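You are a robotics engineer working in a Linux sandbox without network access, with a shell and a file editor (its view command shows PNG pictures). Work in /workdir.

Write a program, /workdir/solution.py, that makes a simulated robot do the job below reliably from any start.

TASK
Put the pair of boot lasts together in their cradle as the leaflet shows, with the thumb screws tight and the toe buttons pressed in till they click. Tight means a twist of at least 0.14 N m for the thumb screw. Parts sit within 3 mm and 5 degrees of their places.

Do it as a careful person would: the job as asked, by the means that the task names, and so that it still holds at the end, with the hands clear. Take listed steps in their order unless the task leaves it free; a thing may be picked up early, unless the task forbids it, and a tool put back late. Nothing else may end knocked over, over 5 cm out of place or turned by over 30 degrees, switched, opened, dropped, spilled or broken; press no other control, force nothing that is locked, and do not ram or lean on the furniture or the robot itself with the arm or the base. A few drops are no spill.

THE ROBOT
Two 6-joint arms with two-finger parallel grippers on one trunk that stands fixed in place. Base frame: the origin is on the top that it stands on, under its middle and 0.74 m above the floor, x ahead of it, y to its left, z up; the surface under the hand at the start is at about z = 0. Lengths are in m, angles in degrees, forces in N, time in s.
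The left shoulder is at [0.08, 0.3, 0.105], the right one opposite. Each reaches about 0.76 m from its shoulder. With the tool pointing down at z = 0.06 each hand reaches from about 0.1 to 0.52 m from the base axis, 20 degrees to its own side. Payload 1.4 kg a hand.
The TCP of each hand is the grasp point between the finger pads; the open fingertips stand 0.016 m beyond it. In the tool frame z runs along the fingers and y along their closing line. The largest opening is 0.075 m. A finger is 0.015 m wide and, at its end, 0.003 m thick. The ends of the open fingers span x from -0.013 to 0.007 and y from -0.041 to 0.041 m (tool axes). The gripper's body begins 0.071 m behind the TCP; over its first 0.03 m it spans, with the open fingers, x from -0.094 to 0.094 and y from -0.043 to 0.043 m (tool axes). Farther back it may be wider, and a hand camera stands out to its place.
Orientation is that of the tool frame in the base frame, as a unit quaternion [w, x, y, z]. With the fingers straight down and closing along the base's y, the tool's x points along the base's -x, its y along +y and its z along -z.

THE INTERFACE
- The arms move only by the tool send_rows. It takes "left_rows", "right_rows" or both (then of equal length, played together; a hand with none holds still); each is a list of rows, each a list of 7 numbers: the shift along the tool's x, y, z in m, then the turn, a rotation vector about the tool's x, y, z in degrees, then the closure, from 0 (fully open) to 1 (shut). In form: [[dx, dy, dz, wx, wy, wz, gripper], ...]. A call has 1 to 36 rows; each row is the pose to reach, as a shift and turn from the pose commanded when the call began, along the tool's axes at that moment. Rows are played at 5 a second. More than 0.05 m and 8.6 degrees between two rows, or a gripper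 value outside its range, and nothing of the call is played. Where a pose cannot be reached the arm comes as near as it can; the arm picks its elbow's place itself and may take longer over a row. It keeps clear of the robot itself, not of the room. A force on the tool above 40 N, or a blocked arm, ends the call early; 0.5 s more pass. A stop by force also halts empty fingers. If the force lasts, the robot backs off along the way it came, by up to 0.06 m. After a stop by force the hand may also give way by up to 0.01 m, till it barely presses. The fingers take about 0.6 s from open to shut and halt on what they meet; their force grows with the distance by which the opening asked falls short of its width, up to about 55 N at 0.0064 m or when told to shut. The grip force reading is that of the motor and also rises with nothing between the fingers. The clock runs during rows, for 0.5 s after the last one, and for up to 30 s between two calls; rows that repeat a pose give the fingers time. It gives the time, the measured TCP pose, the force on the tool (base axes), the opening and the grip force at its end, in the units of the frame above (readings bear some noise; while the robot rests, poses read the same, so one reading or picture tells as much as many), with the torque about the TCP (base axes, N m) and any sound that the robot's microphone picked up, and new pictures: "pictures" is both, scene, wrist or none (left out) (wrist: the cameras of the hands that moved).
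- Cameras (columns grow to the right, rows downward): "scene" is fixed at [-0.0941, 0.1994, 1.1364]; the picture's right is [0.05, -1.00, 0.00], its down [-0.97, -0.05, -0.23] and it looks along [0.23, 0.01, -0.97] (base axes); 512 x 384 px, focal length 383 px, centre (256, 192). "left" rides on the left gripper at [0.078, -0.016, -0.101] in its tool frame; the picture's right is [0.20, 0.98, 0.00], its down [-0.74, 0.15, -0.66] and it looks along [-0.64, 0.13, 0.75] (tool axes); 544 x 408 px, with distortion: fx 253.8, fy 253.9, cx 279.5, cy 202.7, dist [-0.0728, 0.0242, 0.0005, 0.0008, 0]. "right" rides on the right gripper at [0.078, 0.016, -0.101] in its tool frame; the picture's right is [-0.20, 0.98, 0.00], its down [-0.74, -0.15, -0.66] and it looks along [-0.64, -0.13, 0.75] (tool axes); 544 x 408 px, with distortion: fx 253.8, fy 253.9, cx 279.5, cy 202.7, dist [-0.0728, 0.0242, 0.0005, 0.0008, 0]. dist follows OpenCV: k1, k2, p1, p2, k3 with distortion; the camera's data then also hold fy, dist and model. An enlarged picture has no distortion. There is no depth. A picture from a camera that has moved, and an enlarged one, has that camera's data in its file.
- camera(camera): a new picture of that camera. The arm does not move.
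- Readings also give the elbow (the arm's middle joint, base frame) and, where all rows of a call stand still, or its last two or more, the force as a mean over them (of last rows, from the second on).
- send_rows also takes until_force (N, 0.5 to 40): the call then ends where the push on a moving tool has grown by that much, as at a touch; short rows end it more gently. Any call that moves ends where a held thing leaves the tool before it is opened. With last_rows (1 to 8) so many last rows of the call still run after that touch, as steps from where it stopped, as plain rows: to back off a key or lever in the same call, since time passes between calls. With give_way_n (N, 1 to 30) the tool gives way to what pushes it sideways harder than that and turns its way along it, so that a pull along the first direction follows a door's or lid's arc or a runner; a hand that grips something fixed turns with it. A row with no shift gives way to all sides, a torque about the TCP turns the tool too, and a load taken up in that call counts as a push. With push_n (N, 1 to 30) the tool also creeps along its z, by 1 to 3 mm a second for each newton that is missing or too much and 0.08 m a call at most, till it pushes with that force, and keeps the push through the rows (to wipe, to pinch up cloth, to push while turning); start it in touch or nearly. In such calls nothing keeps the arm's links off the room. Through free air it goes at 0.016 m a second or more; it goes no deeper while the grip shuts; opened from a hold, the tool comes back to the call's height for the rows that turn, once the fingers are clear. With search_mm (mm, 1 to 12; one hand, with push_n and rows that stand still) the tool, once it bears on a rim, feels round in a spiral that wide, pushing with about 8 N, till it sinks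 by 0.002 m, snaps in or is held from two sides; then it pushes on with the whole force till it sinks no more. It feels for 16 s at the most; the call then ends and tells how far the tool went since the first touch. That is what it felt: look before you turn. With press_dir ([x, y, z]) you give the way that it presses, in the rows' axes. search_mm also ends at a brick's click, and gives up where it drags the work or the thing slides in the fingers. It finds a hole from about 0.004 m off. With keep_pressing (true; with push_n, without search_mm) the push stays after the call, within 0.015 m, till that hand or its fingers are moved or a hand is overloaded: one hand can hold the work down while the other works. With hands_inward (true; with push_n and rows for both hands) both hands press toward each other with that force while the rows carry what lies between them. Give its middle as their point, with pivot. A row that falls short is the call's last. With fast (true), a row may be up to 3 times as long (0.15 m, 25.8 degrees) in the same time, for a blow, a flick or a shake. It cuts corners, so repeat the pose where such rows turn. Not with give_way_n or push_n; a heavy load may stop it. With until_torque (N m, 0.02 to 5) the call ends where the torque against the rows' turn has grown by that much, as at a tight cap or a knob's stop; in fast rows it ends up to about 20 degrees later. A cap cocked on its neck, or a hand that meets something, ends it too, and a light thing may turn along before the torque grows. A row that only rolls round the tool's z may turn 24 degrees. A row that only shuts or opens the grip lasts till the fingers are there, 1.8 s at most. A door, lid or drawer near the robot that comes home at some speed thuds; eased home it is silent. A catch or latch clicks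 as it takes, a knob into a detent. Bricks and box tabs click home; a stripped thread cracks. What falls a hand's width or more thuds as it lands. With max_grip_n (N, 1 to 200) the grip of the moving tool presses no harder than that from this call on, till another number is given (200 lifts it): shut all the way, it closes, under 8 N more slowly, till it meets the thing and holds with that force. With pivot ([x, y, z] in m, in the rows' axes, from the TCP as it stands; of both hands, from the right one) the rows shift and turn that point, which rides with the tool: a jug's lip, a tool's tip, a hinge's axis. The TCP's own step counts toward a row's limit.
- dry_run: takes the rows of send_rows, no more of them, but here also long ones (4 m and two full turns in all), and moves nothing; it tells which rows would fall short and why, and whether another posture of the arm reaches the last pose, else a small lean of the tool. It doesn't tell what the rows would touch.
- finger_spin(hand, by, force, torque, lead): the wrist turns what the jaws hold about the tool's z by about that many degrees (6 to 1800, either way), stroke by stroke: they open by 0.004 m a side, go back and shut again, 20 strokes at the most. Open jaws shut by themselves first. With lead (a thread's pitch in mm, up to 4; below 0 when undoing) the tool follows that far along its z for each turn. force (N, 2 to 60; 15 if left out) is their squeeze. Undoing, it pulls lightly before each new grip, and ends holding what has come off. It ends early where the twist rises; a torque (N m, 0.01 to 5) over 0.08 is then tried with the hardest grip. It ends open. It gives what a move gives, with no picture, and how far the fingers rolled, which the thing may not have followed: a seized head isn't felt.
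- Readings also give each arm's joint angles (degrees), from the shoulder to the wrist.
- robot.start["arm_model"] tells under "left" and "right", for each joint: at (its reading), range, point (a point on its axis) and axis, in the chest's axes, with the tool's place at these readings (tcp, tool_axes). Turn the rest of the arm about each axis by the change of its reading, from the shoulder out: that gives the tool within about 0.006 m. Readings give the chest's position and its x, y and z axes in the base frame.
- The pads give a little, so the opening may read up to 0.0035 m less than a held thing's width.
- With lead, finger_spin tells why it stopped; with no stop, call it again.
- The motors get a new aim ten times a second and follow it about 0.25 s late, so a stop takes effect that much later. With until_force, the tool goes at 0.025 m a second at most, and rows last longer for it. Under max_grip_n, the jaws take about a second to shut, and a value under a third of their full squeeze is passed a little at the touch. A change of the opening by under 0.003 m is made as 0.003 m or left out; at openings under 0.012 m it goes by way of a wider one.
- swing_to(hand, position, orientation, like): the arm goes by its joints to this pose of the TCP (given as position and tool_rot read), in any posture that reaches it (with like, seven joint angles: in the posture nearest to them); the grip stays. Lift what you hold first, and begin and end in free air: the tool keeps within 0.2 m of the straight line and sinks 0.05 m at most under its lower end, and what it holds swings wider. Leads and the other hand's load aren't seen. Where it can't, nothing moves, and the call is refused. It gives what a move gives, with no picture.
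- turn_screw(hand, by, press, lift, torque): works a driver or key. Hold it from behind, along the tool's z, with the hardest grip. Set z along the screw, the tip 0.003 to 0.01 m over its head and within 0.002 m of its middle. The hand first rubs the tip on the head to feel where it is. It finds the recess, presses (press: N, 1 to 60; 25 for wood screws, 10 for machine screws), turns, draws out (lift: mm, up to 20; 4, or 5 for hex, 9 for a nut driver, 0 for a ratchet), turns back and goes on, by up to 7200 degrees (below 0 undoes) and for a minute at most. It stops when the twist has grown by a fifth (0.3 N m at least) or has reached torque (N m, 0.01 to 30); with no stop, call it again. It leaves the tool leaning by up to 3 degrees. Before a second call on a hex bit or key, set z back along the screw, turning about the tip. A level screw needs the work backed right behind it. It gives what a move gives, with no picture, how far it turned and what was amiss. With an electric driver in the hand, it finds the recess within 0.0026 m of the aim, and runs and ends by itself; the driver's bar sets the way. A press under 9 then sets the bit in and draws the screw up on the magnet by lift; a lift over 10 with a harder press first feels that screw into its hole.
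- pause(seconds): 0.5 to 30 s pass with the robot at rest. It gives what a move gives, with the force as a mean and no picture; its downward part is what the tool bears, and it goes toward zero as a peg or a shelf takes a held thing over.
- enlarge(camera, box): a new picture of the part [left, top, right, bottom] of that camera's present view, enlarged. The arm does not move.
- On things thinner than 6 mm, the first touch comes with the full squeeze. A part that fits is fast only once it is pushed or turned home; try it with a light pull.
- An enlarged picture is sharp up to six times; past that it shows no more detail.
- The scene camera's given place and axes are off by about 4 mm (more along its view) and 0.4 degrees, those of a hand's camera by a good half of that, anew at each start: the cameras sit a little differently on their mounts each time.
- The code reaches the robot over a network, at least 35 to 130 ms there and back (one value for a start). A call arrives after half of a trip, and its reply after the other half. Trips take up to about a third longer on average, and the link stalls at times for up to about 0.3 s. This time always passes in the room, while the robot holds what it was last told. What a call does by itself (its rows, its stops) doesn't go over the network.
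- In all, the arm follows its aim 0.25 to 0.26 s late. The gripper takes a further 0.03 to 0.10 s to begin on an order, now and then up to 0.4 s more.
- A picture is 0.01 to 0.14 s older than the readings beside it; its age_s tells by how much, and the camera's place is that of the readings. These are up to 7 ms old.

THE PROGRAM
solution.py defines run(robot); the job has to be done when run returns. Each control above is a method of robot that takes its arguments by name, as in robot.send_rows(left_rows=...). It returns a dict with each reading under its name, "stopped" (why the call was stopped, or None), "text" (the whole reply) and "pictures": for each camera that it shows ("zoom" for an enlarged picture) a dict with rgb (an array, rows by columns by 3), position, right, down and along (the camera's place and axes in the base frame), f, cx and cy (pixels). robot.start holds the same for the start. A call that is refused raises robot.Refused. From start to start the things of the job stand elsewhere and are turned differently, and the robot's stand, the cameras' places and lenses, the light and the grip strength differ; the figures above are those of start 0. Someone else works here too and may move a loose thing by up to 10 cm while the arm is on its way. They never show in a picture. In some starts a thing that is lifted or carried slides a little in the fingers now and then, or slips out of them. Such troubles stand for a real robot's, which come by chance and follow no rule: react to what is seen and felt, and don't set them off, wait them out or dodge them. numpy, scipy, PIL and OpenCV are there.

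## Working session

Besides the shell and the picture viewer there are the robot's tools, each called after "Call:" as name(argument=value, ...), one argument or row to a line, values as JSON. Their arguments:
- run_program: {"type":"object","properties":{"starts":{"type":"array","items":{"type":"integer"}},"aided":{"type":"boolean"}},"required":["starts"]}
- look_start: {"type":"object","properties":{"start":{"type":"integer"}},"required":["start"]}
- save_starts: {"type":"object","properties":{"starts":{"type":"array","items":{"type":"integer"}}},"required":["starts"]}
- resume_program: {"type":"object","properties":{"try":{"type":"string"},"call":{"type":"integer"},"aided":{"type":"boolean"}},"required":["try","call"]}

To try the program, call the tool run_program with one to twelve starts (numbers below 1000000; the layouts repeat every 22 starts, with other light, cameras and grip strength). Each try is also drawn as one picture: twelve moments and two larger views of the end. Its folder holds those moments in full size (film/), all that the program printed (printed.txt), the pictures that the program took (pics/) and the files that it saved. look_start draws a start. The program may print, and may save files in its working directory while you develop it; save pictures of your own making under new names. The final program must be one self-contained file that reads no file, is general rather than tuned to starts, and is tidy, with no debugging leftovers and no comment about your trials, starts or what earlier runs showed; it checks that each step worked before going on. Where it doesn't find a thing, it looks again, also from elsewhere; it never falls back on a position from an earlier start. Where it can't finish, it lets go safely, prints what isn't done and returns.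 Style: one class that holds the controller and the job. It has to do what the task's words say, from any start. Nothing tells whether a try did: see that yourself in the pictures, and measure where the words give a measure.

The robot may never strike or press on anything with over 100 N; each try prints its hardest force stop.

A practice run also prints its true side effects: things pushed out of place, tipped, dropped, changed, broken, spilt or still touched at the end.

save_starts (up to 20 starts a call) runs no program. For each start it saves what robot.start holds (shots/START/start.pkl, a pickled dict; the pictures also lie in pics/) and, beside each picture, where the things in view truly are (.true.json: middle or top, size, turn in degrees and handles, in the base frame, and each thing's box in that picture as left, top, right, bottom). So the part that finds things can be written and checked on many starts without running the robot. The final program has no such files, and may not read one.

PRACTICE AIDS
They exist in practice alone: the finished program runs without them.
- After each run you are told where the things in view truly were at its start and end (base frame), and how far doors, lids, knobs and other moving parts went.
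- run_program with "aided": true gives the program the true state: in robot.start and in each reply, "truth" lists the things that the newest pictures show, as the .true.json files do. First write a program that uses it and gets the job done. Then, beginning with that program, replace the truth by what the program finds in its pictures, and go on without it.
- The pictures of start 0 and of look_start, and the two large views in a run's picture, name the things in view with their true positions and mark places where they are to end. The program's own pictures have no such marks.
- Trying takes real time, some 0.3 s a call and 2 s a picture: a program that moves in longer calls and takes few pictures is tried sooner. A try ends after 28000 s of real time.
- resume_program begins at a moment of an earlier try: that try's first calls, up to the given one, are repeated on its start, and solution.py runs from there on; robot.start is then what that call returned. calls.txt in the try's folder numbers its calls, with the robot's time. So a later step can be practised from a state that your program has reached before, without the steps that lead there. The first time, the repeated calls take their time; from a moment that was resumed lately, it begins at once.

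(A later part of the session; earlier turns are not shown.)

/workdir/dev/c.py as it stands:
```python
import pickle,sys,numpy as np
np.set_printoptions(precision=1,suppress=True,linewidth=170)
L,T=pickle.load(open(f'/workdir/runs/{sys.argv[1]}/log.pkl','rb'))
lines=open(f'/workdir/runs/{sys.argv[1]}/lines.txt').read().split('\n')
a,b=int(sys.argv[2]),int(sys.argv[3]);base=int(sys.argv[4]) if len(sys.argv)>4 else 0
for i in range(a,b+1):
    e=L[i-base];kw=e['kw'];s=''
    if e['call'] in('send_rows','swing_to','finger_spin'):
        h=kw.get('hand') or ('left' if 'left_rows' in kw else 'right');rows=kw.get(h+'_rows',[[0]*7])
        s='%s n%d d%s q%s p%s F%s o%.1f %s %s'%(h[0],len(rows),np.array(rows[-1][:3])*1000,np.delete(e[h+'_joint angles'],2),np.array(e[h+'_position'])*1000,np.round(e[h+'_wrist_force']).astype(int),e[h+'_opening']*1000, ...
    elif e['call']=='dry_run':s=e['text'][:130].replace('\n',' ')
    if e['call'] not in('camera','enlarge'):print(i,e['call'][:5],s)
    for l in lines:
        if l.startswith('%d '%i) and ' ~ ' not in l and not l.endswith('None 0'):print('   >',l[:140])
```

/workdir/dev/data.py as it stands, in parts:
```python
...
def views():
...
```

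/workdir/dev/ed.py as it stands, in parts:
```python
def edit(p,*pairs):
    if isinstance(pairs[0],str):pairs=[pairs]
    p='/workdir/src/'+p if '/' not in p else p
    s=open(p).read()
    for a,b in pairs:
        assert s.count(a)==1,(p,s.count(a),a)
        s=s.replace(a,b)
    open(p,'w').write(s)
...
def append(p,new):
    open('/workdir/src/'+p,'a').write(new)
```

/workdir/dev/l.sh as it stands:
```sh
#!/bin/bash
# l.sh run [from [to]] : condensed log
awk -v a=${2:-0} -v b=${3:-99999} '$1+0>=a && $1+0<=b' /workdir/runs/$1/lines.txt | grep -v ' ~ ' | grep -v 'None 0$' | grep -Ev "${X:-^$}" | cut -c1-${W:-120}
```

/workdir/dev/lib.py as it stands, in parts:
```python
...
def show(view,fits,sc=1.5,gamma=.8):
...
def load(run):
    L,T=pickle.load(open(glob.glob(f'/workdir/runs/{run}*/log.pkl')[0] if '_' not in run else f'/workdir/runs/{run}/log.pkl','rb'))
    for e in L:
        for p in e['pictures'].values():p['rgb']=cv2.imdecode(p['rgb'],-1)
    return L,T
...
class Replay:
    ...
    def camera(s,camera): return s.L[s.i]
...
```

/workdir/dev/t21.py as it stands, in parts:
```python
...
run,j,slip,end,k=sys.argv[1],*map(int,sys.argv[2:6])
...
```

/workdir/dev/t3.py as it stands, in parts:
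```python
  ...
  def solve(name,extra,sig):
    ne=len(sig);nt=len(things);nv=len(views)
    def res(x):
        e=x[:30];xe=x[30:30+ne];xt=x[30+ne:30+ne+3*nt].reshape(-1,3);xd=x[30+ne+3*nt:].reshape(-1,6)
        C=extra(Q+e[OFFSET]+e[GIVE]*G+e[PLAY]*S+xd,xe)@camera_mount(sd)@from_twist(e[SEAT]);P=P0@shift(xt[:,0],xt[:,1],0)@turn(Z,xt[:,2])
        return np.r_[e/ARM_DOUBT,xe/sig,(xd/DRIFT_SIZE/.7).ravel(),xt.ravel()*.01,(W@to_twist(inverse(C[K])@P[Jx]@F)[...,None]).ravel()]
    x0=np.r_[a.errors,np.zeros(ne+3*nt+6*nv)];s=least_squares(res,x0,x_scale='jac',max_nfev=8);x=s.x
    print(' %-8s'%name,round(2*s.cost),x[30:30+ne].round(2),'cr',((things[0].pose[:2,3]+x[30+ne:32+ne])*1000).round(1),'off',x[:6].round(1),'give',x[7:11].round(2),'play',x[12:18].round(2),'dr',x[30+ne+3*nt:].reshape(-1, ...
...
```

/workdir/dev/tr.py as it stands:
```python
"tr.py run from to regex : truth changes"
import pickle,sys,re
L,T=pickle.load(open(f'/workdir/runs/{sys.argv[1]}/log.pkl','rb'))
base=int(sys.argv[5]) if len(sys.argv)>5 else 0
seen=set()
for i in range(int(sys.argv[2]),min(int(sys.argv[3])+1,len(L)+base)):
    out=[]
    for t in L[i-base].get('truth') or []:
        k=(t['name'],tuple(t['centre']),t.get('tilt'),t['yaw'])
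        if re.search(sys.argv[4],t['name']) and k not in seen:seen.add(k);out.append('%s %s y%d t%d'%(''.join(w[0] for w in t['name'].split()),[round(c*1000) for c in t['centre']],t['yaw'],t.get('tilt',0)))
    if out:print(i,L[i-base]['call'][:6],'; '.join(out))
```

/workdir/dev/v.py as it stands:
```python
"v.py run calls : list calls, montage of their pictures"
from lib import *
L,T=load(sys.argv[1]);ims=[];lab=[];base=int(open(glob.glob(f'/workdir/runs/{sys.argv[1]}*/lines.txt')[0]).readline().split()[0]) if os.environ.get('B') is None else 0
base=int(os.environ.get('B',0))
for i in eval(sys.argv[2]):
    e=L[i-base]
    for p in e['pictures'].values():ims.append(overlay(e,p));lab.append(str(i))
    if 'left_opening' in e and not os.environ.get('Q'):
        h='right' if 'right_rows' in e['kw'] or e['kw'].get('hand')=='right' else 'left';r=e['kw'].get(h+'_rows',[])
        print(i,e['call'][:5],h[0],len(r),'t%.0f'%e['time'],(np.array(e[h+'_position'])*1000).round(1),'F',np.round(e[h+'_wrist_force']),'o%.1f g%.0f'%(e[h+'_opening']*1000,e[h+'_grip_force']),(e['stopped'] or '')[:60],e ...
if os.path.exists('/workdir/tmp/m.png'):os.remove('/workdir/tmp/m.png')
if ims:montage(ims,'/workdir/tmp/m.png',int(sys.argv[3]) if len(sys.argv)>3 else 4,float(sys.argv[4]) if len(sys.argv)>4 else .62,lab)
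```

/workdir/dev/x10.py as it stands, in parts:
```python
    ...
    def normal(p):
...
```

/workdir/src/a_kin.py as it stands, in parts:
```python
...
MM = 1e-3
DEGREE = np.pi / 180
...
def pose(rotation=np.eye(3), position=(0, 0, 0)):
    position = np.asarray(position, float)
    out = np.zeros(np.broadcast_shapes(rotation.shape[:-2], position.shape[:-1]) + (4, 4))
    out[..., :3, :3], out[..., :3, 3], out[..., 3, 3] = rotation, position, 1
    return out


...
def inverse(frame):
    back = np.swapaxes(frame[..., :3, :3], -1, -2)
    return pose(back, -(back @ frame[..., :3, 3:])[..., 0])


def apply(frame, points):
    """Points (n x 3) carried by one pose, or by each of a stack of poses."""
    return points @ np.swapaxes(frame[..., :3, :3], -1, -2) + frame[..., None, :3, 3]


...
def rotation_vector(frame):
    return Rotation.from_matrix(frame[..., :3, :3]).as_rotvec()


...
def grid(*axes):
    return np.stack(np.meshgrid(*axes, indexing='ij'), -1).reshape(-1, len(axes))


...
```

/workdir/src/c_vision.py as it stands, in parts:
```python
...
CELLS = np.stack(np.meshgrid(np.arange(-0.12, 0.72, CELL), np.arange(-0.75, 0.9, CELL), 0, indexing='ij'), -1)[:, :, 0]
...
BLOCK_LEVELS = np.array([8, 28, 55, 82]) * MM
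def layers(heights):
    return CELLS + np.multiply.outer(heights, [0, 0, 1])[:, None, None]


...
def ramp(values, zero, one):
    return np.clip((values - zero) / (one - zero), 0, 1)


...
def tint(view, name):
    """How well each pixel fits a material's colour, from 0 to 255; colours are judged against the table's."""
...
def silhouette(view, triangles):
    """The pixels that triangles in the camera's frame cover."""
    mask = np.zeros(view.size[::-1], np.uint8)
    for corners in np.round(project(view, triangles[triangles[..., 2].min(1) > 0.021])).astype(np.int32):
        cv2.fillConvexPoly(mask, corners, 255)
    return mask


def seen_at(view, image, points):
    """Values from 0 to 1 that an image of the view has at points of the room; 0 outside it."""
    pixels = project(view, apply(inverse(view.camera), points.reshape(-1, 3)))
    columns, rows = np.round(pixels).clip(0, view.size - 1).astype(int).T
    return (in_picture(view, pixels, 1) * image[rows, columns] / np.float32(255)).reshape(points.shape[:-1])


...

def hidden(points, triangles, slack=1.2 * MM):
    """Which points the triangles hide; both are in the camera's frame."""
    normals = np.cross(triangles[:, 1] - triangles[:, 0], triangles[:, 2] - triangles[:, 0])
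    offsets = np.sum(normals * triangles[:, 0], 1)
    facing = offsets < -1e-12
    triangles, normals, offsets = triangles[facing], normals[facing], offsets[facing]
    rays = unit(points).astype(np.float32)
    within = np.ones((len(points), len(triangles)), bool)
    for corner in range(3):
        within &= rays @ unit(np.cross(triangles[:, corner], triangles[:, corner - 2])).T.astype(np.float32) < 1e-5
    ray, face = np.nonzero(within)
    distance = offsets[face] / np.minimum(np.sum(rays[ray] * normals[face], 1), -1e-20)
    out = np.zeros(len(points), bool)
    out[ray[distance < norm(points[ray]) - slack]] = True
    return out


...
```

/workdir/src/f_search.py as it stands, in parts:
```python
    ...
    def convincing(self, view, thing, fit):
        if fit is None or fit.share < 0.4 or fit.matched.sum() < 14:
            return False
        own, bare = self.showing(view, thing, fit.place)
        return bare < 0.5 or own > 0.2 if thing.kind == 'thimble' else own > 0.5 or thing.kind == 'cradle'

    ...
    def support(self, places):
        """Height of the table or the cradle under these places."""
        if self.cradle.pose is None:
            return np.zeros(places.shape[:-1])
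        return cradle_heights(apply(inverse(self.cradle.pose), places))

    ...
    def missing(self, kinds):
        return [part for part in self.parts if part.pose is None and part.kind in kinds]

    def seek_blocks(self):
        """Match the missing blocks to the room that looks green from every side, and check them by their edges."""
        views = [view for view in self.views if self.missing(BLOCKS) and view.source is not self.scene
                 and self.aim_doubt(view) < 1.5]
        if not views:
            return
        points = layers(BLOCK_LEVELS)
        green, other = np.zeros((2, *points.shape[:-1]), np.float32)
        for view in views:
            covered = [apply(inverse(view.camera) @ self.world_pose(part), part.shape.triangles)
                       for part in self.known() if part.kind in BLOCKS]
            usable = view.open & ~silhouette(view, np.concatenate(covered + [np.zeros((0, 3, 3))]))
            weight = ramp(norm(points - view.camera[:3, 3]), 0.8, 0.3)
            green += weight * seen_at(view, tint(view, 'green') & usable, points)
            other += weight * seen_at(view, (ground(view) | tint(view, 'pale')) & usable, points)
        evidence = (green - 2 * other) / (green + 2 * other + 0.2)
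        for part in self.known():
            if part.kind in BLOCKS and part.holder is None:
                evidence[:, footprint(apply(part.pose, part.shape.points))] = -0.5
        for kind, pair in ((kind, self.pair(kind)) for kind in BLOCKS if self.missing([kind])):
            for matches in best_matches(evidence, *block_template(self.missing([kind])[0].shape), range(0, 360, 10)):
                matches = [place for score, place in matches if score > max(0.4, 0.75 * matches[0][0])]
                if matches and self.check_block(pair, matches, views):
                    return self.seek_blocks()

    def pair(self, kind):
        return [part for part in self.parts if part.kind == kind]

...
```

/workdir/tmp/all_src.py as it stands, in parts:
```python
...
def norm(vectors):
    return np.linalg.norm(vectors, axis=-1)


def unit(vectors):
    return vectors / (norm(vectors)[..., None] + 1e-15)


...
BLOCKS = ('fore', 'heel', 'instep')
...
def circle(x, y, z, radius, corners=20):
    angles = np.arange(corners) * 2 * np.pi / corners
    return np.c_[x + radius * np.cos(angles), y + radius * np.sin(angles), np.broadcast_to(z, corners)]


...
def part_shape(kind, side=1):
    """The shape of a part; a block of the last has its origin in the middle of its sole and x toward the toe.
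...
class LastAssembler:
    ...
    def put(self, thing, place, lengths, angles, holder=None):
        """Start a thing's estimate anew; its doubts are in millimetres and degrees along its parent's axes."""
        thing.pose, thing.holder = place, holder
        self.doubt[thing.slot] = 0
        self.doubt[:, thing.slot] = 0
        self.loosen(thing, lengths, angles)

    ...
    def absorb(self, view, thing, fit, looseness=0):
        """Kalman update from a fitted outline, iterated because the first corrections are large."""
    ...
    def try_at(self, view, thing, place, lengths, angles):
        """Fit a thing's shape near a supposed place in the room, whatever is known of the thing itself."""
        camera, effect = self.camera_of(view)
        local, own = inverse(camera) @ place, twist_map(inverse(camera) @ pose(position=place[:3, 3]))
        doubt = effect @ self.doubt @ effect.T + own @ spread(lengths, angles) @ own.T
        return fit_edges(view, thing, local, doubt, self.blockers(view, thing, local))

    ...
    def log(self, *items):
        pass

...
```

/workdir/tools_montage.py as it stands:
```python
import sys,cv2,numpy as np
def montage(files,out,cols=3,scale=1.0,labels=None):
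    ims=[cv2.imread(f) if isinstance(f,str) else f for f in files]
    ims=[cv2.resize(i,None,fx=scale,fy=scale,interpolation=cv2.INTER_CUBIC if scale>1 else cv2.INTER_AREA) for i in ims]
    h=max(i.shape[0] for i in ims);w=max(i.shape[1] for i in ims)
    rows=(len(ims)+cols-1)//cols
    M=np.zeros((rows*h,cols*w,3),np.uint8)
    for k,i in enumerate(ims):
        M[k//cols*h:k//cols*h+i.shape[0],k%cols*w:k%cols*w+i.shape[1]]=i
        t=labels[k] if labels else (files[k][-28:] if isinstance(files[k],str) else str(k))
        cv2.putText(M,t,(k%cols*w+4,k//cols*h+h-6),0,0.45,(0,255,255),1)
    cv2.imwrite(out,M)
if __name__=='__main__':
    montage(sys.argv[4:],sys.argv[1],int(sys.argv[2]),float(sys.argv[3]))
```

```bash
cd /workdir/dev; export OMP_NUM_THREADS=1; for a in "1 270 420 right.instep" "7 805 900 left.instep" "11 328 400 right.heel" "11 575 700 left.instep" "14 246 330 left.heel" "15 272 330 right.instep" "19 240 300 left.heel"; do set -- $a; echo "== $a"; python3 tr.py 031_start$1 $2 $3 "$4"; done; python3 - <<'E'
import pickle
L,T=pickle.load(open('/workdir/runs/031_start11/log.pkl','rb'))
for t in T:
    if 'instep' in t['name'] or 'heel' in t['name']:print(t)
E
```

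```text
== 1 270 420 right.instep
271 send_r rib [393, 642, 16] y157 t145
272 send_r rib [395, 642, 14] y158 t151
== 7 805 900 left.instep
805 camera lib [396, -199, 64] y-155 t1
807 send_r lib [282, 66, 88] y174 t14
== 11 328 400 right.heel
329 send_r rhp [376, 475, 26] y158 t104
330 swing_ rhp [375, 469, 27] y159 t93
== 11 575 700 left.instep
576 send_r lib [508, -78, 16] y-62 t144
577 send_r lib [513, -79, 14] y-52 t151
== 14 246 330 left.heel
246 camera lhp [387, -1, 49] y175 t0
248 send_r lhp [387, 0, 49] y174 t0
249 send_r lhp [380, 3, 49] y173 t0
253 send_r lhp [392, 21, 49] y180 t0
259 send_r lhp [416, -36, 49] y-177 t0
276 send_r lhp [416, -35, 49] y-177 t0
277 send_r lhp [414, -30, 72] y-177 t5
280 send_r lhp [377, -62, 25] y-177 t99
== 15 272 330 right.instep
273 send_r rib [411, 496, 41] y147 t90
== 19 240 300 left.heel
241 send_r lhp [409, -180, 25] y169 t99
{'name': 'left heel part', 'centre': [0.401, 0.219, 0.054], 'size': [0.137, 0.074, 0.098], 'yaw': 180.0, 'tilt': 0, 'foot_top_z': [0.005, 0.103]}
{'name': 'left instep block', 'centre': [0.513, -0.079, 0.014], 'size': [0.082, 0.068, 0.048], 'yaw': -52.0, 'tilt': 151, 'foot_top_z': [-0.027, 0.055]}
{'name': 'right heel part', 'centre': [0.375, 0.469, 0.027], 'size': [0.137, 0.074, 0.098], 'yaw': 159.0, 'tilt': 93, 'foot_top_z': [-0.02, 0.074]}
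{'name': 'right instep block', 'centre': [0.422, 0.575, 0.024], 'size': [0.082, 0.068, 0.048], 'yaw': 166.0, 'tilt': 0, 'foot_top_z': [0.0, 0.048]}
```

```bash
cd /workdir/dev; export OMP_NUM_THREADS=1; cat > t22.py <<'E'
from lib import *
from scipy.spatial import ConvexHull
for kind in BLOCKS:
    s=part_shape(kind,1);tri=s.triangles
    vol=np.linalg.det(tri)/6;com=(vol[:,None]*tri.sum(1)/4).sum(0)/vol.sum()
    V=np.unique(tri.reshape(-1,3).round(6),axis=0)
    print(kind,'vol',vol.sum()*1e6,'com',com*1000,'box',V.min(0)*1000,V.max(0)*1000)
    H=ConvexHull(V);V=V[H.vertices]
    rng=np.random.default_rng(0);D=unit(rng.normal(size=(3000,3)))
    h=lambda d:((V-com)@d.T).max(0)
    # descend
    cur=D.copy()
    for st in [.08]*60+[.03]*60+[.01]*80+[.003]*60:
        c=unit(cur+st*rng.normal(size=cur.shape));b=h(c)<h(cur);cur[b]=c[b]
    out=[]
    for d in cur:
        for o in out:
            if norm(o[0]-d)<.06:o[1]+=1;break
        else:out.append([d,1])
    for d,n in sorted(out,key=lambda o:-o[1]):
        ring=unit(d+.25*unit(np.cross(d,rng.normal(size=(200,3)))))
        print('  down',d.round(2),'p %.3f'%(n/3000),'h %.1f'%(h(d[None])[0]*1000),'tilt %.0f'%np.degrees(np.arccos(-d[2])),'barrier %.2f'%((h(ring).min()-h(d[None])[0])*1000))
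E
python3 t22.py; cd /workdir; python3 - <<'E'
import cv2,glob
from tools_montage import montage
ims=[];lab=[]
for s in (1,7,11,15,19,14):
    f=sorted(glob.glob(f'runs/031_start{s}/film/*'));print(f[-3:]) if s==1 else 0
    ims.append(cv2.imread(f[-2]));lab.append(str(s))
print(ims[0].shape)
E
```

```text
fore vol 423.3577828649787 com [-4.778  0.244 21.431] box [-76.9 -47.    0. ] [78.3 47.1 61.9]
  down [-0. -0. -1.] p 0.303 h 21.5 tilt 0 barrier 9.95
  down [0.36 0.   0.93] p 0.222 h 32.0 tilt 159 barrier 1.99
  down [ 0.35 -0.35  0.87] p 0.054 h 34.6 tilt 150 barrier -0.92
  down [0.35 0.47 0.81] p 0.049 h 34.9 tilt 144 barrier -0.67
  down [0.37 0.32 0.87] p 0.046 h 34.2 tilt 151 barrier -1.13
  down [ 0.27 -0.61  0.75] p 0.042 h 36.4 tilt 138 barrier -1.49
  down [0.32 0.64 0.7 ] p 0.042 h 36.1 tilt 134 barrier -1.37
  down [ 0.32 -0.46  0.83] p 0.033 h 35.4 tilt 146 barrier -1.05
  down [0.36 0.41 0.83] p 0.031 h 34.6 tilt 147 barrier -0.86
  down [ 0.29 -0.55  0.78] p 0.029 h 35.9 tilt 142 barrier -1.25
  down [0.33 0.59 0.73] p 0.021 h 35.8 tilt 137 barrier -1.10
  down [ 0.35 -0.28  0.89] p 0.021 h 34.4 tilt 153 barrier -1.59
  down [ 0.25 -0.66  0.71] p 0.019 h 36.7 tilt 135 barrier -1.42
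  down [-1. -0. -0.] p 0.017 h 72.1 tilt 90 barrier 0.96
  down [0.37 0.26 0.89] p 0.014 h 34.1 tilt 153 barrier -1.66
  down [0.34 0.54 0.77] p 0.011 h 35.4 tilt 140 barrier -0.58
  down [0.37 0.15 0.92] p 0.011 h 33.4 tilt 157 barrier -0.30
  down [ 0.36 -0.1   0.93] p 0.009 h 33.2 tilt 158 barrier 0.37
  down [ 0.36 -0.19  0.91] p 0.008 h 33.8 tilt 156 barrier -1.11
  down [ 0.2  -0.74  0.64] p 0.005 h 37.7 tilt 130 barrier -1.65
  down [0.27 0.77 0.58] p 0.004 h 37.6 tilt 126 barrier -1.85
  down [0.31 0.69 0.65] p 0.003 h 36.5 tilt 131 barrier -1.44
  down [0.37 0.08 0.93] p 0.003 h 32.8 tilt 158 barrier 1.37
  down [ 0.04 -0.87  0.49] p 0.002 h 40.4 tilt 120 barrier -2.58
  down [ 0.15 -0.8   0.59] p 0.001 h 38.7 tilt 126 barrier -2.02
  down [0.25 0.81 0.54] p 0.000 h 38.2 tilt 123 barrier -1.66
  down [0.21 0.87 0.45] p 0.000 h 39.7 tilt 116 barrier -2.64
  down [0.12 0.94 0.31] p 0.000 h 41.9 tilt 108 barrier -3.04
heel vol 535.2078111100757 com [-1.467  1.229 38.662] box [-66.    -32.962   0.   ] [71.    41.055 98.   ]
  down [-0.08  0.98  0.16] p 0.352 h 30.5 tilt 99 barrier 4.07
  down [-0.01 -0.98  0.17] p 0.345 h 30.7 tilt 100 barrier 3.65
  down [-0. -0. -1.] p 0.155 h 38.7 tilt 0 barrier 6.25
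  down [0.7  0.   0.71] p 0.070 h 58.9 tilt 135 barrier 3.15
  down [-0. -0.  1.] p 0.033 h 59.3 tilt 180 barrier 1.50
  down [ 1. -0.  0.] p 0.032 h 72.5 tilt 90 barrier 0.69
  down [-0.02 -1.   -0.03] p 0.002 h 33.5 tilt 88 barrier -2.72
  down [-0.1   1.   -0.02] p 0.001 h 33.1 tilt 89 barrier -2.38
  down [-0.09  0.99  0.07] p 0.001 h 31.4 tilt 94 barrier 1.26
  down [-0.02 -0.87 -0.49] p 0.001 h 45.3 tilt 61 barrier -5.76
  down [-0.02 -0.97 -0.24] p 0.001 h 38.7 tilt 76 barrier -5.89
  down [-0.02 -0.7  -0.71] p 0.001 h 48.7 tilt 45 barrier -2.17
  down [-0.09  0.9  -0.43] p 0.001 h 44.0 tilt 64 barrier -6.23
  down [-0.07  0.74 -0.67] p 0.001 h 48.3 tilt 48 barrier -3.42
  down [-0.03  0.94  0.34] p 0.001 h 33.6 tilt 110 barrier -2.54
  down [-0.02 -0.9  -0.43] p 0.001 h 43.9 tilt 65 barrier -5.95
  down [-0.1   0.97 -0.22] p 0.000 h 38.2 tilt 77 barrier -5.99
  down [-0.04  0.36 -0.93] p 0.000 h 46.9 tilt 21 barrier -4.69
  down [-0.07  0.97  0.22] p 0.000 h 30.7 tilt 103 barrier 2.51
  down [-0.02  0.15 -0.99] p 0.000 h 42.8 tilt 9 barrier -1.20
  down [-0.02 -1.    0.06] p 0.000 h 31.6 tilt 93 barrier 1.42
  down [-0.01 -0.16 -0.99] p 0.000 h 43.1 tilt 9 barrier -2.03
  down [-0.02 -0.99 -0.14] p 0.000 h 36.1 tilt 82 barrier -4.88
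  down [-0.   -0.97  0.26] p 0.000 h 31.5 tilt 105 barrier 1.24
  down [-0.1   0.98 -0.16] p 0.000 h 36.7 tilt 81 barrier -5.31
  down [-0.33 -0.93  0.14] p 0.000 h 39.8 tilt 98 barrier -7.01
  down [-0.   -0.09 -1.  ] p 0.000 h 41.3 tilt 5 barrier 1.71
instep vol 142.93372585205432 com [-2.737  2.273 17.718] box [-37.7   -30.429   0.   ] [44.7   36.128 48.   ]
  down [0.52 0.   0.86] p 0.278 h 21.6 tilt 149 barrier 3.11
  down [ 0. -0. -1.] p 0.274 h 17.7 tilt 0 barrier 7.04
  down [-0.05  0.94  0.33] p 0.161 h 25.1 tilt 109 barrier 0.62
  down [ 0.   -0.95  0.33] p 0.153 h 25.1 tilt 109 barrier 1.66
  down [-1.  0.  0.] p 0.098 h 35.0 tilt 90 barrier 3.30
  down [0.33 0.7  0.63] p 0.009 h 26.4 tilt 129 barrier -0.17
  down [0.04 0.92 0.39] p 0.005 h 25.3 tilt 113 barrier 0.93
  down [ 0.36 -0.66  0.66] p 0.004 h 27.2 tilt 131 barrier -0.46
  down [0.13 0.88 0.47] p 0.003 h 25.7 tilt 118 barrier -0.58
  down [0.2  0.83 0.52] p 0.002 h 26.0 tilt 121 barrier -0.73
  down [0.25 0.79 0.56] p 0.002 h 26.2 tilt 124 barrier -0.60
  down [ 0.18 -0.84  0.51] p 0.001 h 27.0 tilt 120 barrier -1.57
  down [ 0.24 -0.8   0.56] p 0.001 h 27.3 tilt 124 barrier -1.13
  down [-0.05 -0.97  0.24] p 0.001 h 25.9 tilt 104 barrier 0.42
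  down [ 0.49 -0.24  0.84] p 0.001 h 24.9 tilt 147 barrier -3.19
  down [-0.14  0.   -0.99] p 0.001 h 22.5 tilt 8 barrier 0.04
  down [ 0.41 -0.58  0.71] p 0.001 h 27.1 tilt 135 barrier -1.03
  down [-0.06 -0.99  0.12] p 0.001 h 28.7 tilt 97 barrier -3.32
  down [-0.43 -0.   -0.9 ] p 0.000 h 31.0 tilt 25 barrier -6.72
  down [0.66 0.   0.75] p 0.000 h 27.2 tilt 139 barrier -4.06
  down [0.77 0.   0.63] p 0.000 h 33.2 tilt 129 barrier -9.31
  down [-0.05 -1.   -0.01] p 0.000 h 31.2 tilt 89 barrier -4.94
  down [ 0.09 -0.9   0.43] p 0.000 h 26.2 tilt 115 barrier -0.23
  down [-0.63  0.   -0.78] p 0.000 h 35.8 tilt 39 barrier -4.91
  down [ 0.28 -0.   -0.96] p 0.000 h 30.5 tilt 16 barrier -10.73
  down [ 0.43 -0.49  0.75] p 0.000 h 26.9 tilt 139 barrier -1.67
  down [0.73 0.   0.68] p 0.000 h 31.1 tilt 133 barrier -9.28
  down [-0.5  -0.   -0.87] p 0.000 h 33.0 tilt 30 barrier -6.21
  down [-0.02 -0.43 -0.9 ] p 0.000 h 29.3 tilt 25 barrier -5.54
  down [-0.05 -1.    0.06] p 0.000 h 29.9 tilt 93 barrier -4.42
  down [0.9  0.01 0.43] p 0.000 h 40.6 tilt 115 barrier -7.34
  down [ 0.69 -0.   -0.72] p 0.000 h 45.6 tilt 44 barrier -6.73
  down [-0.05 -0.94 -0.35] p 0.000 h 35.2 tilt 70 barrier -2.37
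  down [-0.02 -0.35 -0.94] p 0.000 h 27.4 tilt 20 barrier -6.41
  down [-0.03 -0.57 -0.82] p 0.000 h 32.3 tilt 35 barrier -4.26
['runs/031_start1/film/09_1344s.png', 'runs/031_start1/film/10_1575s.png', 'runs/031_start1/film/11_1862s.png']
(400, 640, 3)
```

```bash
cd /workdir/dev; X='reg|heel \(\(|None 0|stage|aim|stroke' W=130 ./l.sh 031_start14 604 890 | head -50;  X='reg|heel \(\(|None 0' W=150 ./l.sh 031_start14 860 890 | tail -8; X='reg|heel \(\(|None 0' ./l.sh 031_start14 1248 1400 | head -20; python3 tr.py 031_start14 620 1400 screw | awk 'NR<8 || NR%6==0' | cut -c1-120
```

```text
604 seated? right instep [-0.1 0.9 1.5 -0.0 -0.1 0.5]
604 snap right instep t 1045
604 DONE right instep
606 move right screw (right 6.7 82 34 0)
618 closed right screw 0.0201 [0.0007 -0.0003 -0.0003 -0.0044 -0.0035 -0.0006]
621 in hand [0.95 -0.08 -0.29 -0.19 -0.19 -0.04]
624 DROP right screw 4 14
625 slipped right screw [0.47 -0.07 0.16]
629 right screw None [0.46 -0.08 0.01] 0.78 3
629 move right screw (right 12.4 122 34 0)
713 left screw None [0.28 0.62 0.01] 0.44 1
751 right button None [0.36 0.48 0.01] 0.63 1
821 left screw None [0.26 0.59 0.01] 0.69 1
836 instep ((l 0.8) (r 0.66) (r 0.45))
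888 snap right screw t 1555
888 FAILED right screw
890 move right thimble (left 0.3 None 33 0)
888 snap right screw t 1555
888 FAILED right screw
890 move right thimble (left 0.3 None 33 0)
1248 snap left heel t 2187
1248 FAILED left heel
1248 move right screw (right 11.8 122 34 0)
1264 move right screw (right 11.8 122 34 0)
1275 closed right screw 0.0201 [0.0029 -0.0015 0.0019 0.0064 0.0115 -0.0005]
1278 in hand [1.8 -1.6 1.4 0.8 0.9 -0.0]
1289 right screw None [0.39 -0.02 0.01] 0.72 2
1291 move right screw (left 2.8 None 34 0)
1301 closed right screw 0.0201 [0.0008 -0.0002 -0.0004 -0.0016 0.0029 0.0020]
1303 slipped right screw [0.39 -0.01 0.05]
1308 right screw None [0.39 -0.01 0.01] 0.73 1
1308 move right screw (left 2.8 None 34 0)
1320 closed right screw 0.0201 [0.0017 0.0011 0.0012 0.0002 -0.0058 0.0016]
1323 in hand [1.30 0.15 0.81 0.00 -0.07 0.09]
1327 aim right screw True 12.2 (cc rh rf ri rs rt)
1330 aim right screw True 0.8 (cc rh rf ri rs rt)
1334 aim right screw True 0.8 (cc rh rf ri rs rt)
1336 stage (0 0 47) [-0.4 0.4 47.4 0.1 -0.5 -134.9]
1337 stage (0 0 36) [-0.4 0.8 34.6 0.1 -0.6 -135.0]
1338 stage (0 0 24) [-0.4 0.1 22.8 -0.1 0.0 -135.0]
620 camera ts [569, -164, 47] y-21 t85; ts [262, 575, 7] y-99 t81
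623 send_r ts [470, -80, 35] y59 t163
624 send_r ts [461, -85, 33] y56 t180
1261 send_r ts [462, -85, 33] y56 t180
1276 send_r ts [454, -87, 67] y56 t177
1280 send_r ts [401, -38, 70] y-39 t124
1283 send_r ts [401, -32, 35] y-36 t121
1320 send_r ts [407, -47, 7] y57 t81
1332 send_r ts [370, 237, 139] y31 t0
```

```bash
cd /workdir/dev; X='reg|heel \(\(|None 0' W=130 ./l.sh 031_start19 803 900 | head -50; python3 c.py 031_start19 835 870 | cut -c1-170 | grep -v '  >'
```

```text
803 seated? right thimble [0.2 -0.1 0.0 6.5 -2.2 -0.0]
803 snap right thimble t 1392
803 DONE right thimble
817 move right button (right 16.8 112 19.5 0)
836 left thimble grey [0.36 -0.21 0.01] 0.84 2
840 right button None [0.42 -0.24 0.01] 0.64 1
840 move right button (right 6.9 None 24 0)
852 closed right button 0.0125 [-0.0014 -0.0004 -0.0004 -0.0005 -0.0011 0.0029]
855 in hand [-2.7 0.1 -0.9 -0.0 -0.4 0.2]
855 snap right button t 1539
855 FAILED right button
855 snap left heel t 1539
855 FAILED left heel
855 snap right button t 1539
855 FAILED right button
864 review left fore [-0.22 0.96 -0.12]
864 review right fore [-0.1 0.6 1.8]
837 dry_r every row is in reach
838 send_ r n17 d[-42.4 -70.3 -16.9] q[-27.1   0.6 109.9  60.8  49.5  77.5] p[ 382.  -306.7  167.3] F[0 0 0] o0.0  
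841 dry_r every row is in reach
842 send_ r n28 d[-31.6   2.3 124. ] q[  -1.9   27.6   85.2   76.    61.4 -111.5] p[ 431.7 -268.8   59.9] F[-1  0  0] o0.0  
843 send_ r n3 d[0. 0. 0.] q[  -2.    27.6   85.2   76.    61.4 -111.8] p[ 431.8 -269.1   59.9] F[ 0  0 -1] o24.0  
846 send_ r n6 d[-2.   0.4 26.3] q[  -0.1   27.1   91.8   68.6   60.6 -108.5] p[ 427.  -255.7   35.4] F[1 0 0] o24.0  
849 send_ r n5 d[ 2.4  0.3 22.4] q[   1.4   27.4   94.8   63.5   60.5 -106. ] p[ 427.6 -245.9   20. ] F[ 0 -1  1] o24.0  
850 send_ r n3 d[ 4.2  3.5 -2.2] q[   0.9   27.4   95.6   63.5   60.6 -106.5] p[ 424.5 -249.1   17.1] F[ 1 -1  1] o24.0  
851 send_ r n3 d[-3.5 -4.9 -1.8] q[   1.    27.9   94.8   63.7   60.5 -106.5] p[ 427.  -248.3   17.2] F[-2  0  0] o24.0  
852 send_ r n3 d[0. 0. 0.] q[   1.2   27.8   94.8   63.8   60.5 -106.4] p[ 426.5 -247.4   17.6] F[-1  0  0] o12.5  
853 send_ r n6 d[-23.7  -1.8 -41.9] q[   1.2   25.3   87.7   73.4   60.5 -106.5] p[ 426.2 -246.9   64.1] F[-1  0  0] o12.5  
856 dry_r every row is in reach
857 send_ r n16 d[-438.8  -56.8   -3.6] q[  66.3   37.6   32.2   76.   116.7 -110.5] p[370.4 129.1 294.6] F[0 1 0] o12.5  
859 dry_r every row is in reach
860 send_ r n13 d[ 23.2 121.   45.9] q[ 59.9  31.5  60.6  57.4 137.1 -39.3] p[412.5  27.7 220.1] F[1 0 0] o12.5  
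862 dry_r every row is in reach
863 send_ r n11 d[55.8 -7.2 14.1] q[  36.2   10.    81.4   55.9   74.4 -104.8] p[424.2 -28.7 218.9] F[0 1 0] o12.5  
865 send_ r n23 d[ 10.6 115.2 162.7] q[  36.8   15.9  117.9   11.1   74.7 -104.5] p[427.3 -21.5  37.7] F[0 0 1] o12.5 stopped in row 23 (right hand): the force on the too
866 swing r n1 d[0 0 0] q[  36.9   15.8  117.9   11.5   74.7 -104.5] p[426.3 -21.6  37.8] F[ 1  0 -1] o12.5  
867 send_ r n2 d[-1.2  1.  -0.3] q[  37.    15.5  118.4   11.3   74.8 -104.4] p[424.1 -21.7  37.4] F[ 0  0 -1] o12.5  
868 send_ r n3 d[0. 0. 0.] q[  37.1   15.5  118.    11.2   74.6 -104.6] p[425.9 -19.8  40.6] F[2 0 0] o23.5  
869 send_ r n7 d[  1.3  -6.4 -53.2] q[  34.6    6.3  118.9   20.6   73.1 -106.5] p[411.2 -47.9  79.6] F[-1 -1 -2] o23.5  
870 dry_r every row is in reach
```

```bash
cd /workdir/dev; python3 c.py 031_start14 626 650 | cut -c1-150; grep -n 'right screw' ../runs/031_start14/lines.txt | awk -F'[: ]' '$2>629 && $2<1250' | cut -c1-100 | tr '\n' ';' | cut -c1-1500; Q=1 python3 v.py 031_start14 'range(626,645)' 4 .55
```

```text
626 dry_r every row is in reach
627 send_ r n10 d[ 36.4 -91.7 -65.1] q[ 28.9  22.8  67.5  65.4 121.5 -56.4] p[ 490.3 -197.5  218. ] F[0 0 0] o0.0  
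   > 629 right screw None [0.46 -0.08 0.01] 0.78 3
   > 629 move right screw (right 12.4 122 34 0)
630 dry_r every row is in reach
631 send_ r n13 d[-106.2  150.1   74.2] q[26.5 20.  99.  32.6 86.7 -5.3] p[ 442.  -103.5   54.8] F[1 0 0] o0.0  
632 send_ r n3 d[0. 0. 0.] q[26.4 20.  99.  32.6 86.5 -5.3] p[ 441.7 -103.1   54.7] F[0 0 0] o34.0  
635 send_ r n7 d[-25.4   0.5 -45.7] q[26.6 18.4 90.4 43.1 86.5 -5.3] p[ 440.8 -103.   100.9] F[-1 -1  0] o34.0  
638 send_ r n2 d[1.4 1.6 2.4] q[26.7 18.4 90.3 43.2 86.6 -5.2] p[ 440.9 -101.6  101.6] F[0 0 0] o34.0  
639 send_ r n3 d[0. 0. 0.] q[26.9 18.4 90.  43.5 86.8 -5.3] p[ 440.4 -101.1  102.4] F[0 0 0] o0.0  
640 dry_r every row is in reach
641 send_ r n7 d[-26.8   1.9 -72.9] q[ 36.9  21.9  69.5  66.5 108.4 -21.1] p[ 430.5 -106.6  178.4] F[ 0  1 -1] o0.0  
644 dry_r every row is in reach
645 send_ r n10 d[ 74.1  37.3 -24.7] q[26.  19.1 72.  83.8 91.6 21.8] p[ 354.3 -143.2  166.5] F[0 1 1] o0.0  
   > 646 heel ((r 0.2))
   > 646 heel ((r 0.57))
649 dry_r every row is in reach
650 send_ r n16 d[-47.3 -54.7  11.4] q[ -1.4   0.8 107.4  53.6  63.1  96.6] p[ 405.8 -194.2  158.8] F[0 0 0] o0.0  
383:643 right screw None [0.46 -0.07 0.01] None 0;387:647 right screw None [0.46 -0.07 0.01] None 0;388:648 right screw None [0.49 -0.32 0.01] None 0;394:655 right screw None [0.38 0.16 0.01] None 0;398:662 right screw None [0.49 -0.33 0.01] None 0;405:681 right screw None [0.48 -0.31 0.01] None 0;412:700 right screw None [0.39 -0.32 0.01] None 0;484:860 right screw None [0.48 -0.30 0.01] None 0;495:888 right screw None [0.38 0.15 0.01] None 0;496:888 snap right screw t 1555;497:888 FAILED right screw;501:895 right screw None [0.50 -0.33 0.01] 0.42 1;590:1026 right screw None [0.46 -0.07 0.01] None 0;595:1033 right screw None [0.46 -0.06 0.01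] 0.66 2;682:1248 move right screw (right 11.8 122 34 0);
```

View /workdir/tmp/m.png

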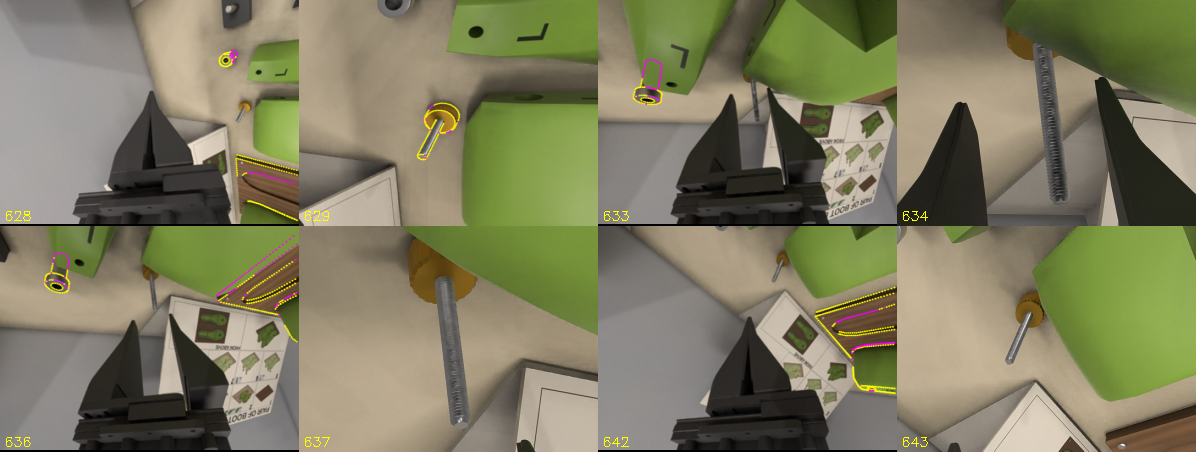

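```bash
cd /workdir/dev; cat t21.py; cat ed.py; cat t19.py; sed -n 1,60p ../src/a_kin.py | grep -v '^$' | head -60; grep -n "^def \|^LOWEST\|^HIGHEST" ../src/a_kin.py | cut -c1-120
```

```text
"t21.py run J slipcall end part : replay the search for a dropped block"
from lib import *
exec(open('rec.py').read().split('def fmt')[1].split('def attach')[0].join(['def fmt','']))
run,j,slip,end,k=sys.argv[1],*map(int,sys.argv[2:6])
L,T=load(run);J=loadJ(f'{run}/J_{j}.pkl');R=Replay(L);J.robot=R;p=J.parts[k]
J.log=lambda *a:print('  ',R.i,*map(fmt,a))
J.seek_small_parts=lambda v:None;J.tick_off=lambda v:None;J.map_room=lambda:None
J.lose(p)
for i in range(j+1,end+1):
    e=L[i];R.i=i
    if 'left_opening' in e:J.note(e)
    elif e['call']=='camera' and i>slip:
        t=time.time();v=J.observe({'scene':J.scene,'left':J.arms[0],'right':J.arms[1]}[e['kw']['camera']])
        print(i,'%.1fs'%(time.time()-t),p.pose is not None and (fmt(apply(p.pose,(p.shape.points.min(0)+p.shape.points.max(0))[None]/2)[0]*1000),fmt(rotation_vector(level(p.pose,0)@inverse(p.pose))/DEGREE),fmt(J.cradle.pose[:3,3]*1000)),[(t['centre'],t.get('tilt')) for t in e.get('truth') or [] if t['name'].startswith(p.name)])
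        if p.pose is not None:
            R.n=getattr(R,'n',0)+1
            if R.n>1:break
def edit(p,*pairs):
    if isinstance(pairs[0],str):pairs=[pairs]
    p='/workdir/src/'+p if '/' not in p else p
    s=open(p).read()
    for a,b in pairs:
        assert s.count(a)==1,(p,s.count(a),a)
        s=s.replace(a,b)
    open(p,'w').write(s)
def between(p,a,b,new):
    p='/workdir/src/'+p if '/' not in p else p
    s=open(p).read();i=s.index(a);j=s.index(b,i) if b else len(s);open(p,'w').write(s[:i]+new+s[j:])
def append(p,new):
    open('/workdir/src/'+p,'a').write(new)
"lying / upside-down small parts: planning"
from t7 import *
for n in (11,2):
    J=world(n)
    for p in J.parts[:6]:p.pose=J.seat(p);p.seated=True
    for kind,tl in (('thimble',84),('screw',180),('thimble',180)):
      p=J.pair(kind)[0]
      if p.pose is None:print('unknown',p.name);continue
      xy=p.pose[:2,3].copy()
      for yaw in ((0,100,200) if tl<170 else (0,)):
        p.pose=shift(*xy,0)@turn(Z,yaw)@lying(p,tl);out=[];t0=time.time()
        for k in range(4):
            J.clutter=None;m=J.plan(p)
            if m is None:out.append('NONE');break
            J.busy=m.arm
            out.append('%s%.1f/%d%s'%(m.arm.name[0],m.cost,tilt(p.pose@m.grasp),'' if m.leaving is None else '>%d'%round(np.arccos(m.leaving.places[0,2,2])/DEGREE))+('*%d'%[h is m.hold for h in p.holds].index(True)))
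            if m.leaving is None:break
            p.pose=m.leaving.rests[0]
        print(n,kind,tl,xy,yaw,' '.join(out),round(time.time()-t0),flush=True)
"""Assemble a pair of boot lasts in their cradle.
The hand cameras find the parts by fitting edge models to the pictures. The same fits feed a Kalman filter that
learns how the arms truly stand, so that every grasp and every fit is aimed by sight. Lengths are in metres and
joint angles in degrees, except in the tables of shapes, which are in millimetres. Poses are 4 x 4 matrices.
"""
import re
from types import SimpleNamespace as Record
import cv2
import numpy as np
from scipy.spatial import cKDTree
from scipy.spatial.transform import Rotation
MM = 1e-3
DEGREE = np.pi / 180
# ---------------------------------------------------------------------------------------------------- geometry
X, Y, Z = range(3)
def pose(rotation=np.eye(3), position=(0, 0, 0)):
    position = np.asarray(position, float)
    out = np.zeros(np.broadcast_shapes(rotation.shape[:-2], position.shape[:-1]) + (4, 4))
    out[..., :3, :3], out[..., :3, 3], out[..., 3, 3] = rotation, position, 1
    return out
def shift(x, y, z):
    return pose(position=np.stack(np.broadcast_arrays(x, y, z), -1))
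def turn(axis, degrees):
    angle = np.radians(np.asarray(degrees, float))
    i, j = (axis + 1) % 3, (axis + 2) % 3
    out = np.zeros(angle.shape + (4, 4))
    out[..., axis, axis] = out[..., 3, 3] = 1
    out[..., i, i] = out[..., j, j] = np.cos(angle)
    out[..., j, i], out[..., i, j] = np.sin(angle), -np.sin(angle)
    return out
def inverse(frame):
    back = np.swapaxes(frame[..., :3, :3], -1, -2)
    return pose(back, -(back @ frame[..., :3, 3:])[..., 0])
def apply(frame, points):
    """Points (n x 3) carried by one pose, or by each of a stack of poses."""
    return points @ np.swapaxes(frame[..., :3, :3], -1, -2) + frame[..., None, :3, 3]
def norm(vectors):
    return np.linalg.norm(vectors, axis=-1)
def unit(vectors):
    return vectors / (norm(vectors)[..., None] + 1e-15)
23:def pose(rotation=np.eye(3), position=(0, 0, 0)):
30:def shift(x, y, z):
34:def turn(axis, degrees):
44:def inverse(frame):
49:def apply(frame, points):
54:def norm(vectors):
58:def unit(vectors):
62:def rotation_vector(frame):
66:def unwound(vectors):
75:def from_twist(twist):
79:def to_twist(frame):
83:def twist_map(frame):
90:def blend(start, end, shares):
95:def level(frame, height):
100:def spread(lengths, angles):
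105:def grid(*axes):
109:def thin(points, cell):
118:LOWEST = np.array([-148., -88, 20, -88, 2, -118])
119:HIGHEST = np.array([173., 118, 175, 88, 178, 118])
125:def shoulder(side):
129:def links(side, q, foot=np.eye(4)):
142:def tool_pose(side, q, foot=np.eye(4)):
146:def joint_lines(side, frames):
153:def weight_torques(side, q):
164:def posture(side, tool):
182:def camera_mount(side):
```

```bash
cd /workdir/dev; cp -r ../src ../tmp/src_031; cat > e.py <<'E'
from ed import *
edit('a_kin.py','from scipy.spatial import cKDTree','from scipy.spatial import ConvexHull, cKDTree')
edit('c_vision.py','''def hidden(points, triangles''','''def tangent_planes(view, patch, free):
    """Planes through the camera that touch a patch of the picture: normal, offset, and whether the patch ends freely."""
    pixels, directions = np.argwhere(patch)[:, ::-1], circle(0, 0, 0, 1, 16)[:, :2]
    ends = pixels[np.argmax(pixels @ directions.T, 0)]
    normals = unit(np.c_[directions, np.sum(directions * (view.centre - ends), 1) / view.focal]) @ view.camera[:3, :3].T
    return np.c_[normals, normals @ view.camera[:3, 3], free[ends[:, 1], ends[:, 0]] > 0]


def fit_planes(shape, planes, random):
    """Poses, best first, in which a shape touches the planes; it may pass those at which it isn't seen to end."""
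    corners = shape.triangles.reshape(-1, 3)
    corners = corners[ConvexHull(corners).vertices]
    normals, offsets, free = planes[:, :3], planes[:, 3], planes[:, 4] > 0
    turns = Rotation.from_quat(random.normal(size=(5000, 1, 4)).reshape(-1, 4)).as_matrix()[:, None]
    for scatter in (7, 4, 2, 0):
        flat = turns.reshape(-1, 3, 3)
        extents = np.stack([(normal @ flat @ corners.T).max(1) for normal in normals], 1) - offsets
        weights = np.ones_like(extents) * (free + 0.05)
        for width in (12, 8, 5, 3, 3):
            weighted = normals.T * weights[:, None]
            places = -np.linalg.solve(weighted @ normals, weighted @ extents[..., None])[..., 0]
            errors = extents + places @ normals.T
            errors = np.where(free, errors, np.minimum(errors, 0)) / (width * MM)
            weights = (free | (errors < 0)) / (1 + errors ** 2) + 1e-3
        costs = np.log1p(errors ** 2).mean(1).reshape(turns.shape[:2])
        best = (np.arange(len(costs)) * costs.shape[1] + costs.argmin(1))[np.argsort(costs.min(1))[:50]]
        changes = Rotation.from_rotvec(random.normal(size=(40, 3)) * scatter * DEGREE * (np.arange(40) > 0)[:, None])
        turns = flat[best, None] @ changes.as_matrix()
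    return pose(flat[best], places[best]), costs.ravel()[best]


def hidden(points, triangles''')
edit('f_search.py',('''            usable = view.open & ~silhouette(view, np.concatenate(covered + [np.zeros((0, 3, 3))]))
''','''            view.usable = usable = view.open & ~silhouette(view, np.concatenate(covered + [np.zeros((0, 3, 3))]))
'''),('''        for kind, pair in ((kind, self.pair(kind)) for kind in BLOCKS if self.missing([kind])):
''','''        for part in self.missing(BLOCKS):
            if part.last_seen is not None and self.seek_fallen(part, views, green - 2 * other):
                return self.seek_blocks()
        for kind, pair in ((kind, self.pair(kind)) for kind in BLOCKS if self.missing([kind])):
'''),('''    def pair(self, kind):''','''    def seek_fallen(self, part, views, greenness):
        """A block that was dropped may lie anyhow: fit it between the outlines of a patch that several views show."""
        greenness = np.stack([cv2.blur(layer, (4, 4)) for layer in greenness])
        greenness *= ramp(norm(CELLS[..., :2] - part.last_seen[:2]), 0.6, 0.2)
        spot = layers(BLOCK_LEVELS).reshape(-1, 3)[greenness.argmax()]
        planes, showing = [[(0, 0, -1, -self.support(spot[None])[0], 1)] * 3], []
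        for view in sorted(views, key=lambda view: norm(view.camera[:3, 3] - spot)):
            patches = cv2.morphologyEx(np.uint8(tint(view, 'green') & view.usable > 128), cv2.MORPH_OPEN, np.ones((5, 5)))
            patches = np.uint8(cv2.connectedComponents(patches)[1])
            met = np.round(255 * seen_at(view, patches, spot + grid(*[[-0.015, 0, 0.015]] * 3)))
            patch = np.isin(patches, met[met > 0])
            if len(showing) < 6 and patch.sum() * (norm(view.camera[:3, 3] - spot) / view.focal) ** 2 > 0.025 ** 2:
                planes.append(tangent_planes(view, patch, cv2.erode(view.usable, np.ones((13, 13)), borderValue=0)))
                showing.append(view)
        self.log('fallen?', spot, greenness.max(), len(showing))
        if len(showing) < 2 or not any(view is views[-1] for view in showing):
            return False
        tried, outcomes = [], []
        for place, cost in zip(*fit_planes(part.shape, np.concatenate(planes), self.random)):
            if len(tried) < 5 and all(norm(rotation_vector(inverse(place) @ old)) > 20 * DEGREE for old in tried):
                tried.append(place)
                points = apply(place, 0.85 * part.shape.sparse)
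                best = sorted(showing, key=lambda view: -seen_at(view, view.open, points).mean() ** 3 / norm(
                    view.camera[:3, 3] - spot))[:2]
                fits = [self.try_at(view, part, place, 4, 5) for view in best]
                shares = [fit.share if self.convincing(view, part, fit) else 0 for view, fit in zip(best, fits)]
                outcomes.append((np.mean(shares), best[np.argmax(shares)], fits[np.argmax(shares)]))
                self.log('   ', cost, np.array(shares), -place[2, :3], place[:3, 3] / MM)
        share, view, fit = max(outcomes, key=lambda outcome: outcome[0])
        if share < 0.6:
            return False
        self.put(part, view.camera @ fit.place, (10, 10, 5), 5)
        self.absorb(view, part, fit)
        return True

    def pair(self, kind):'''))
E
python3 e.py; export OMP_NUM_THREADS=1 OPENBLAS_NUM_THREADS=1; python3 t21.py 031_start11 316 330 350 3 2>&1 | grep -v ' reg ' | cut -c1-140
```

```text
   333 fallen? [0.32 0.47 0.03] 1 1
   333 heel ((l 0.4))
333 2.2s False [([0.375, 0.469, 0.027], 93)]
   336 fallen? [0.38 0.43 0.08] 2 2
   336     0.0429 [0.88 0.92] [-0.25 -0.97 0.03] [367.1 424.8 38.1]
   336     0.452 [0.00 0.82] [-0.12 -0.92 -0.38] [363.9 424.4 29.1]
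   336     0.567 [0.0000 0.0000] [-0.01 1.00 0.06] [372.0 501.3 32.5]
   336     0.586 [0.00 0.48] [-0.33 0.94 0.01] [382.2 502.9 40.1]
   336     0.587 [0.0000 0.0000] [-0.01 0.27 -0.96] [363.8 453.5 7.1]
336 0.7s ('[380.9 471.2 30.9]', '[83.3 -40.7 -8.8]', '[340.9 281.8 0.2]') [([0.375, 0.469, 0.027], 93)]
339 0.2s ('[381.1 471.9 27.2]', '[84.3 -38.5 -4.9]', '[340.9 281.8 0.2]') [([0.375, 0.469, 0.027], 93)]
```

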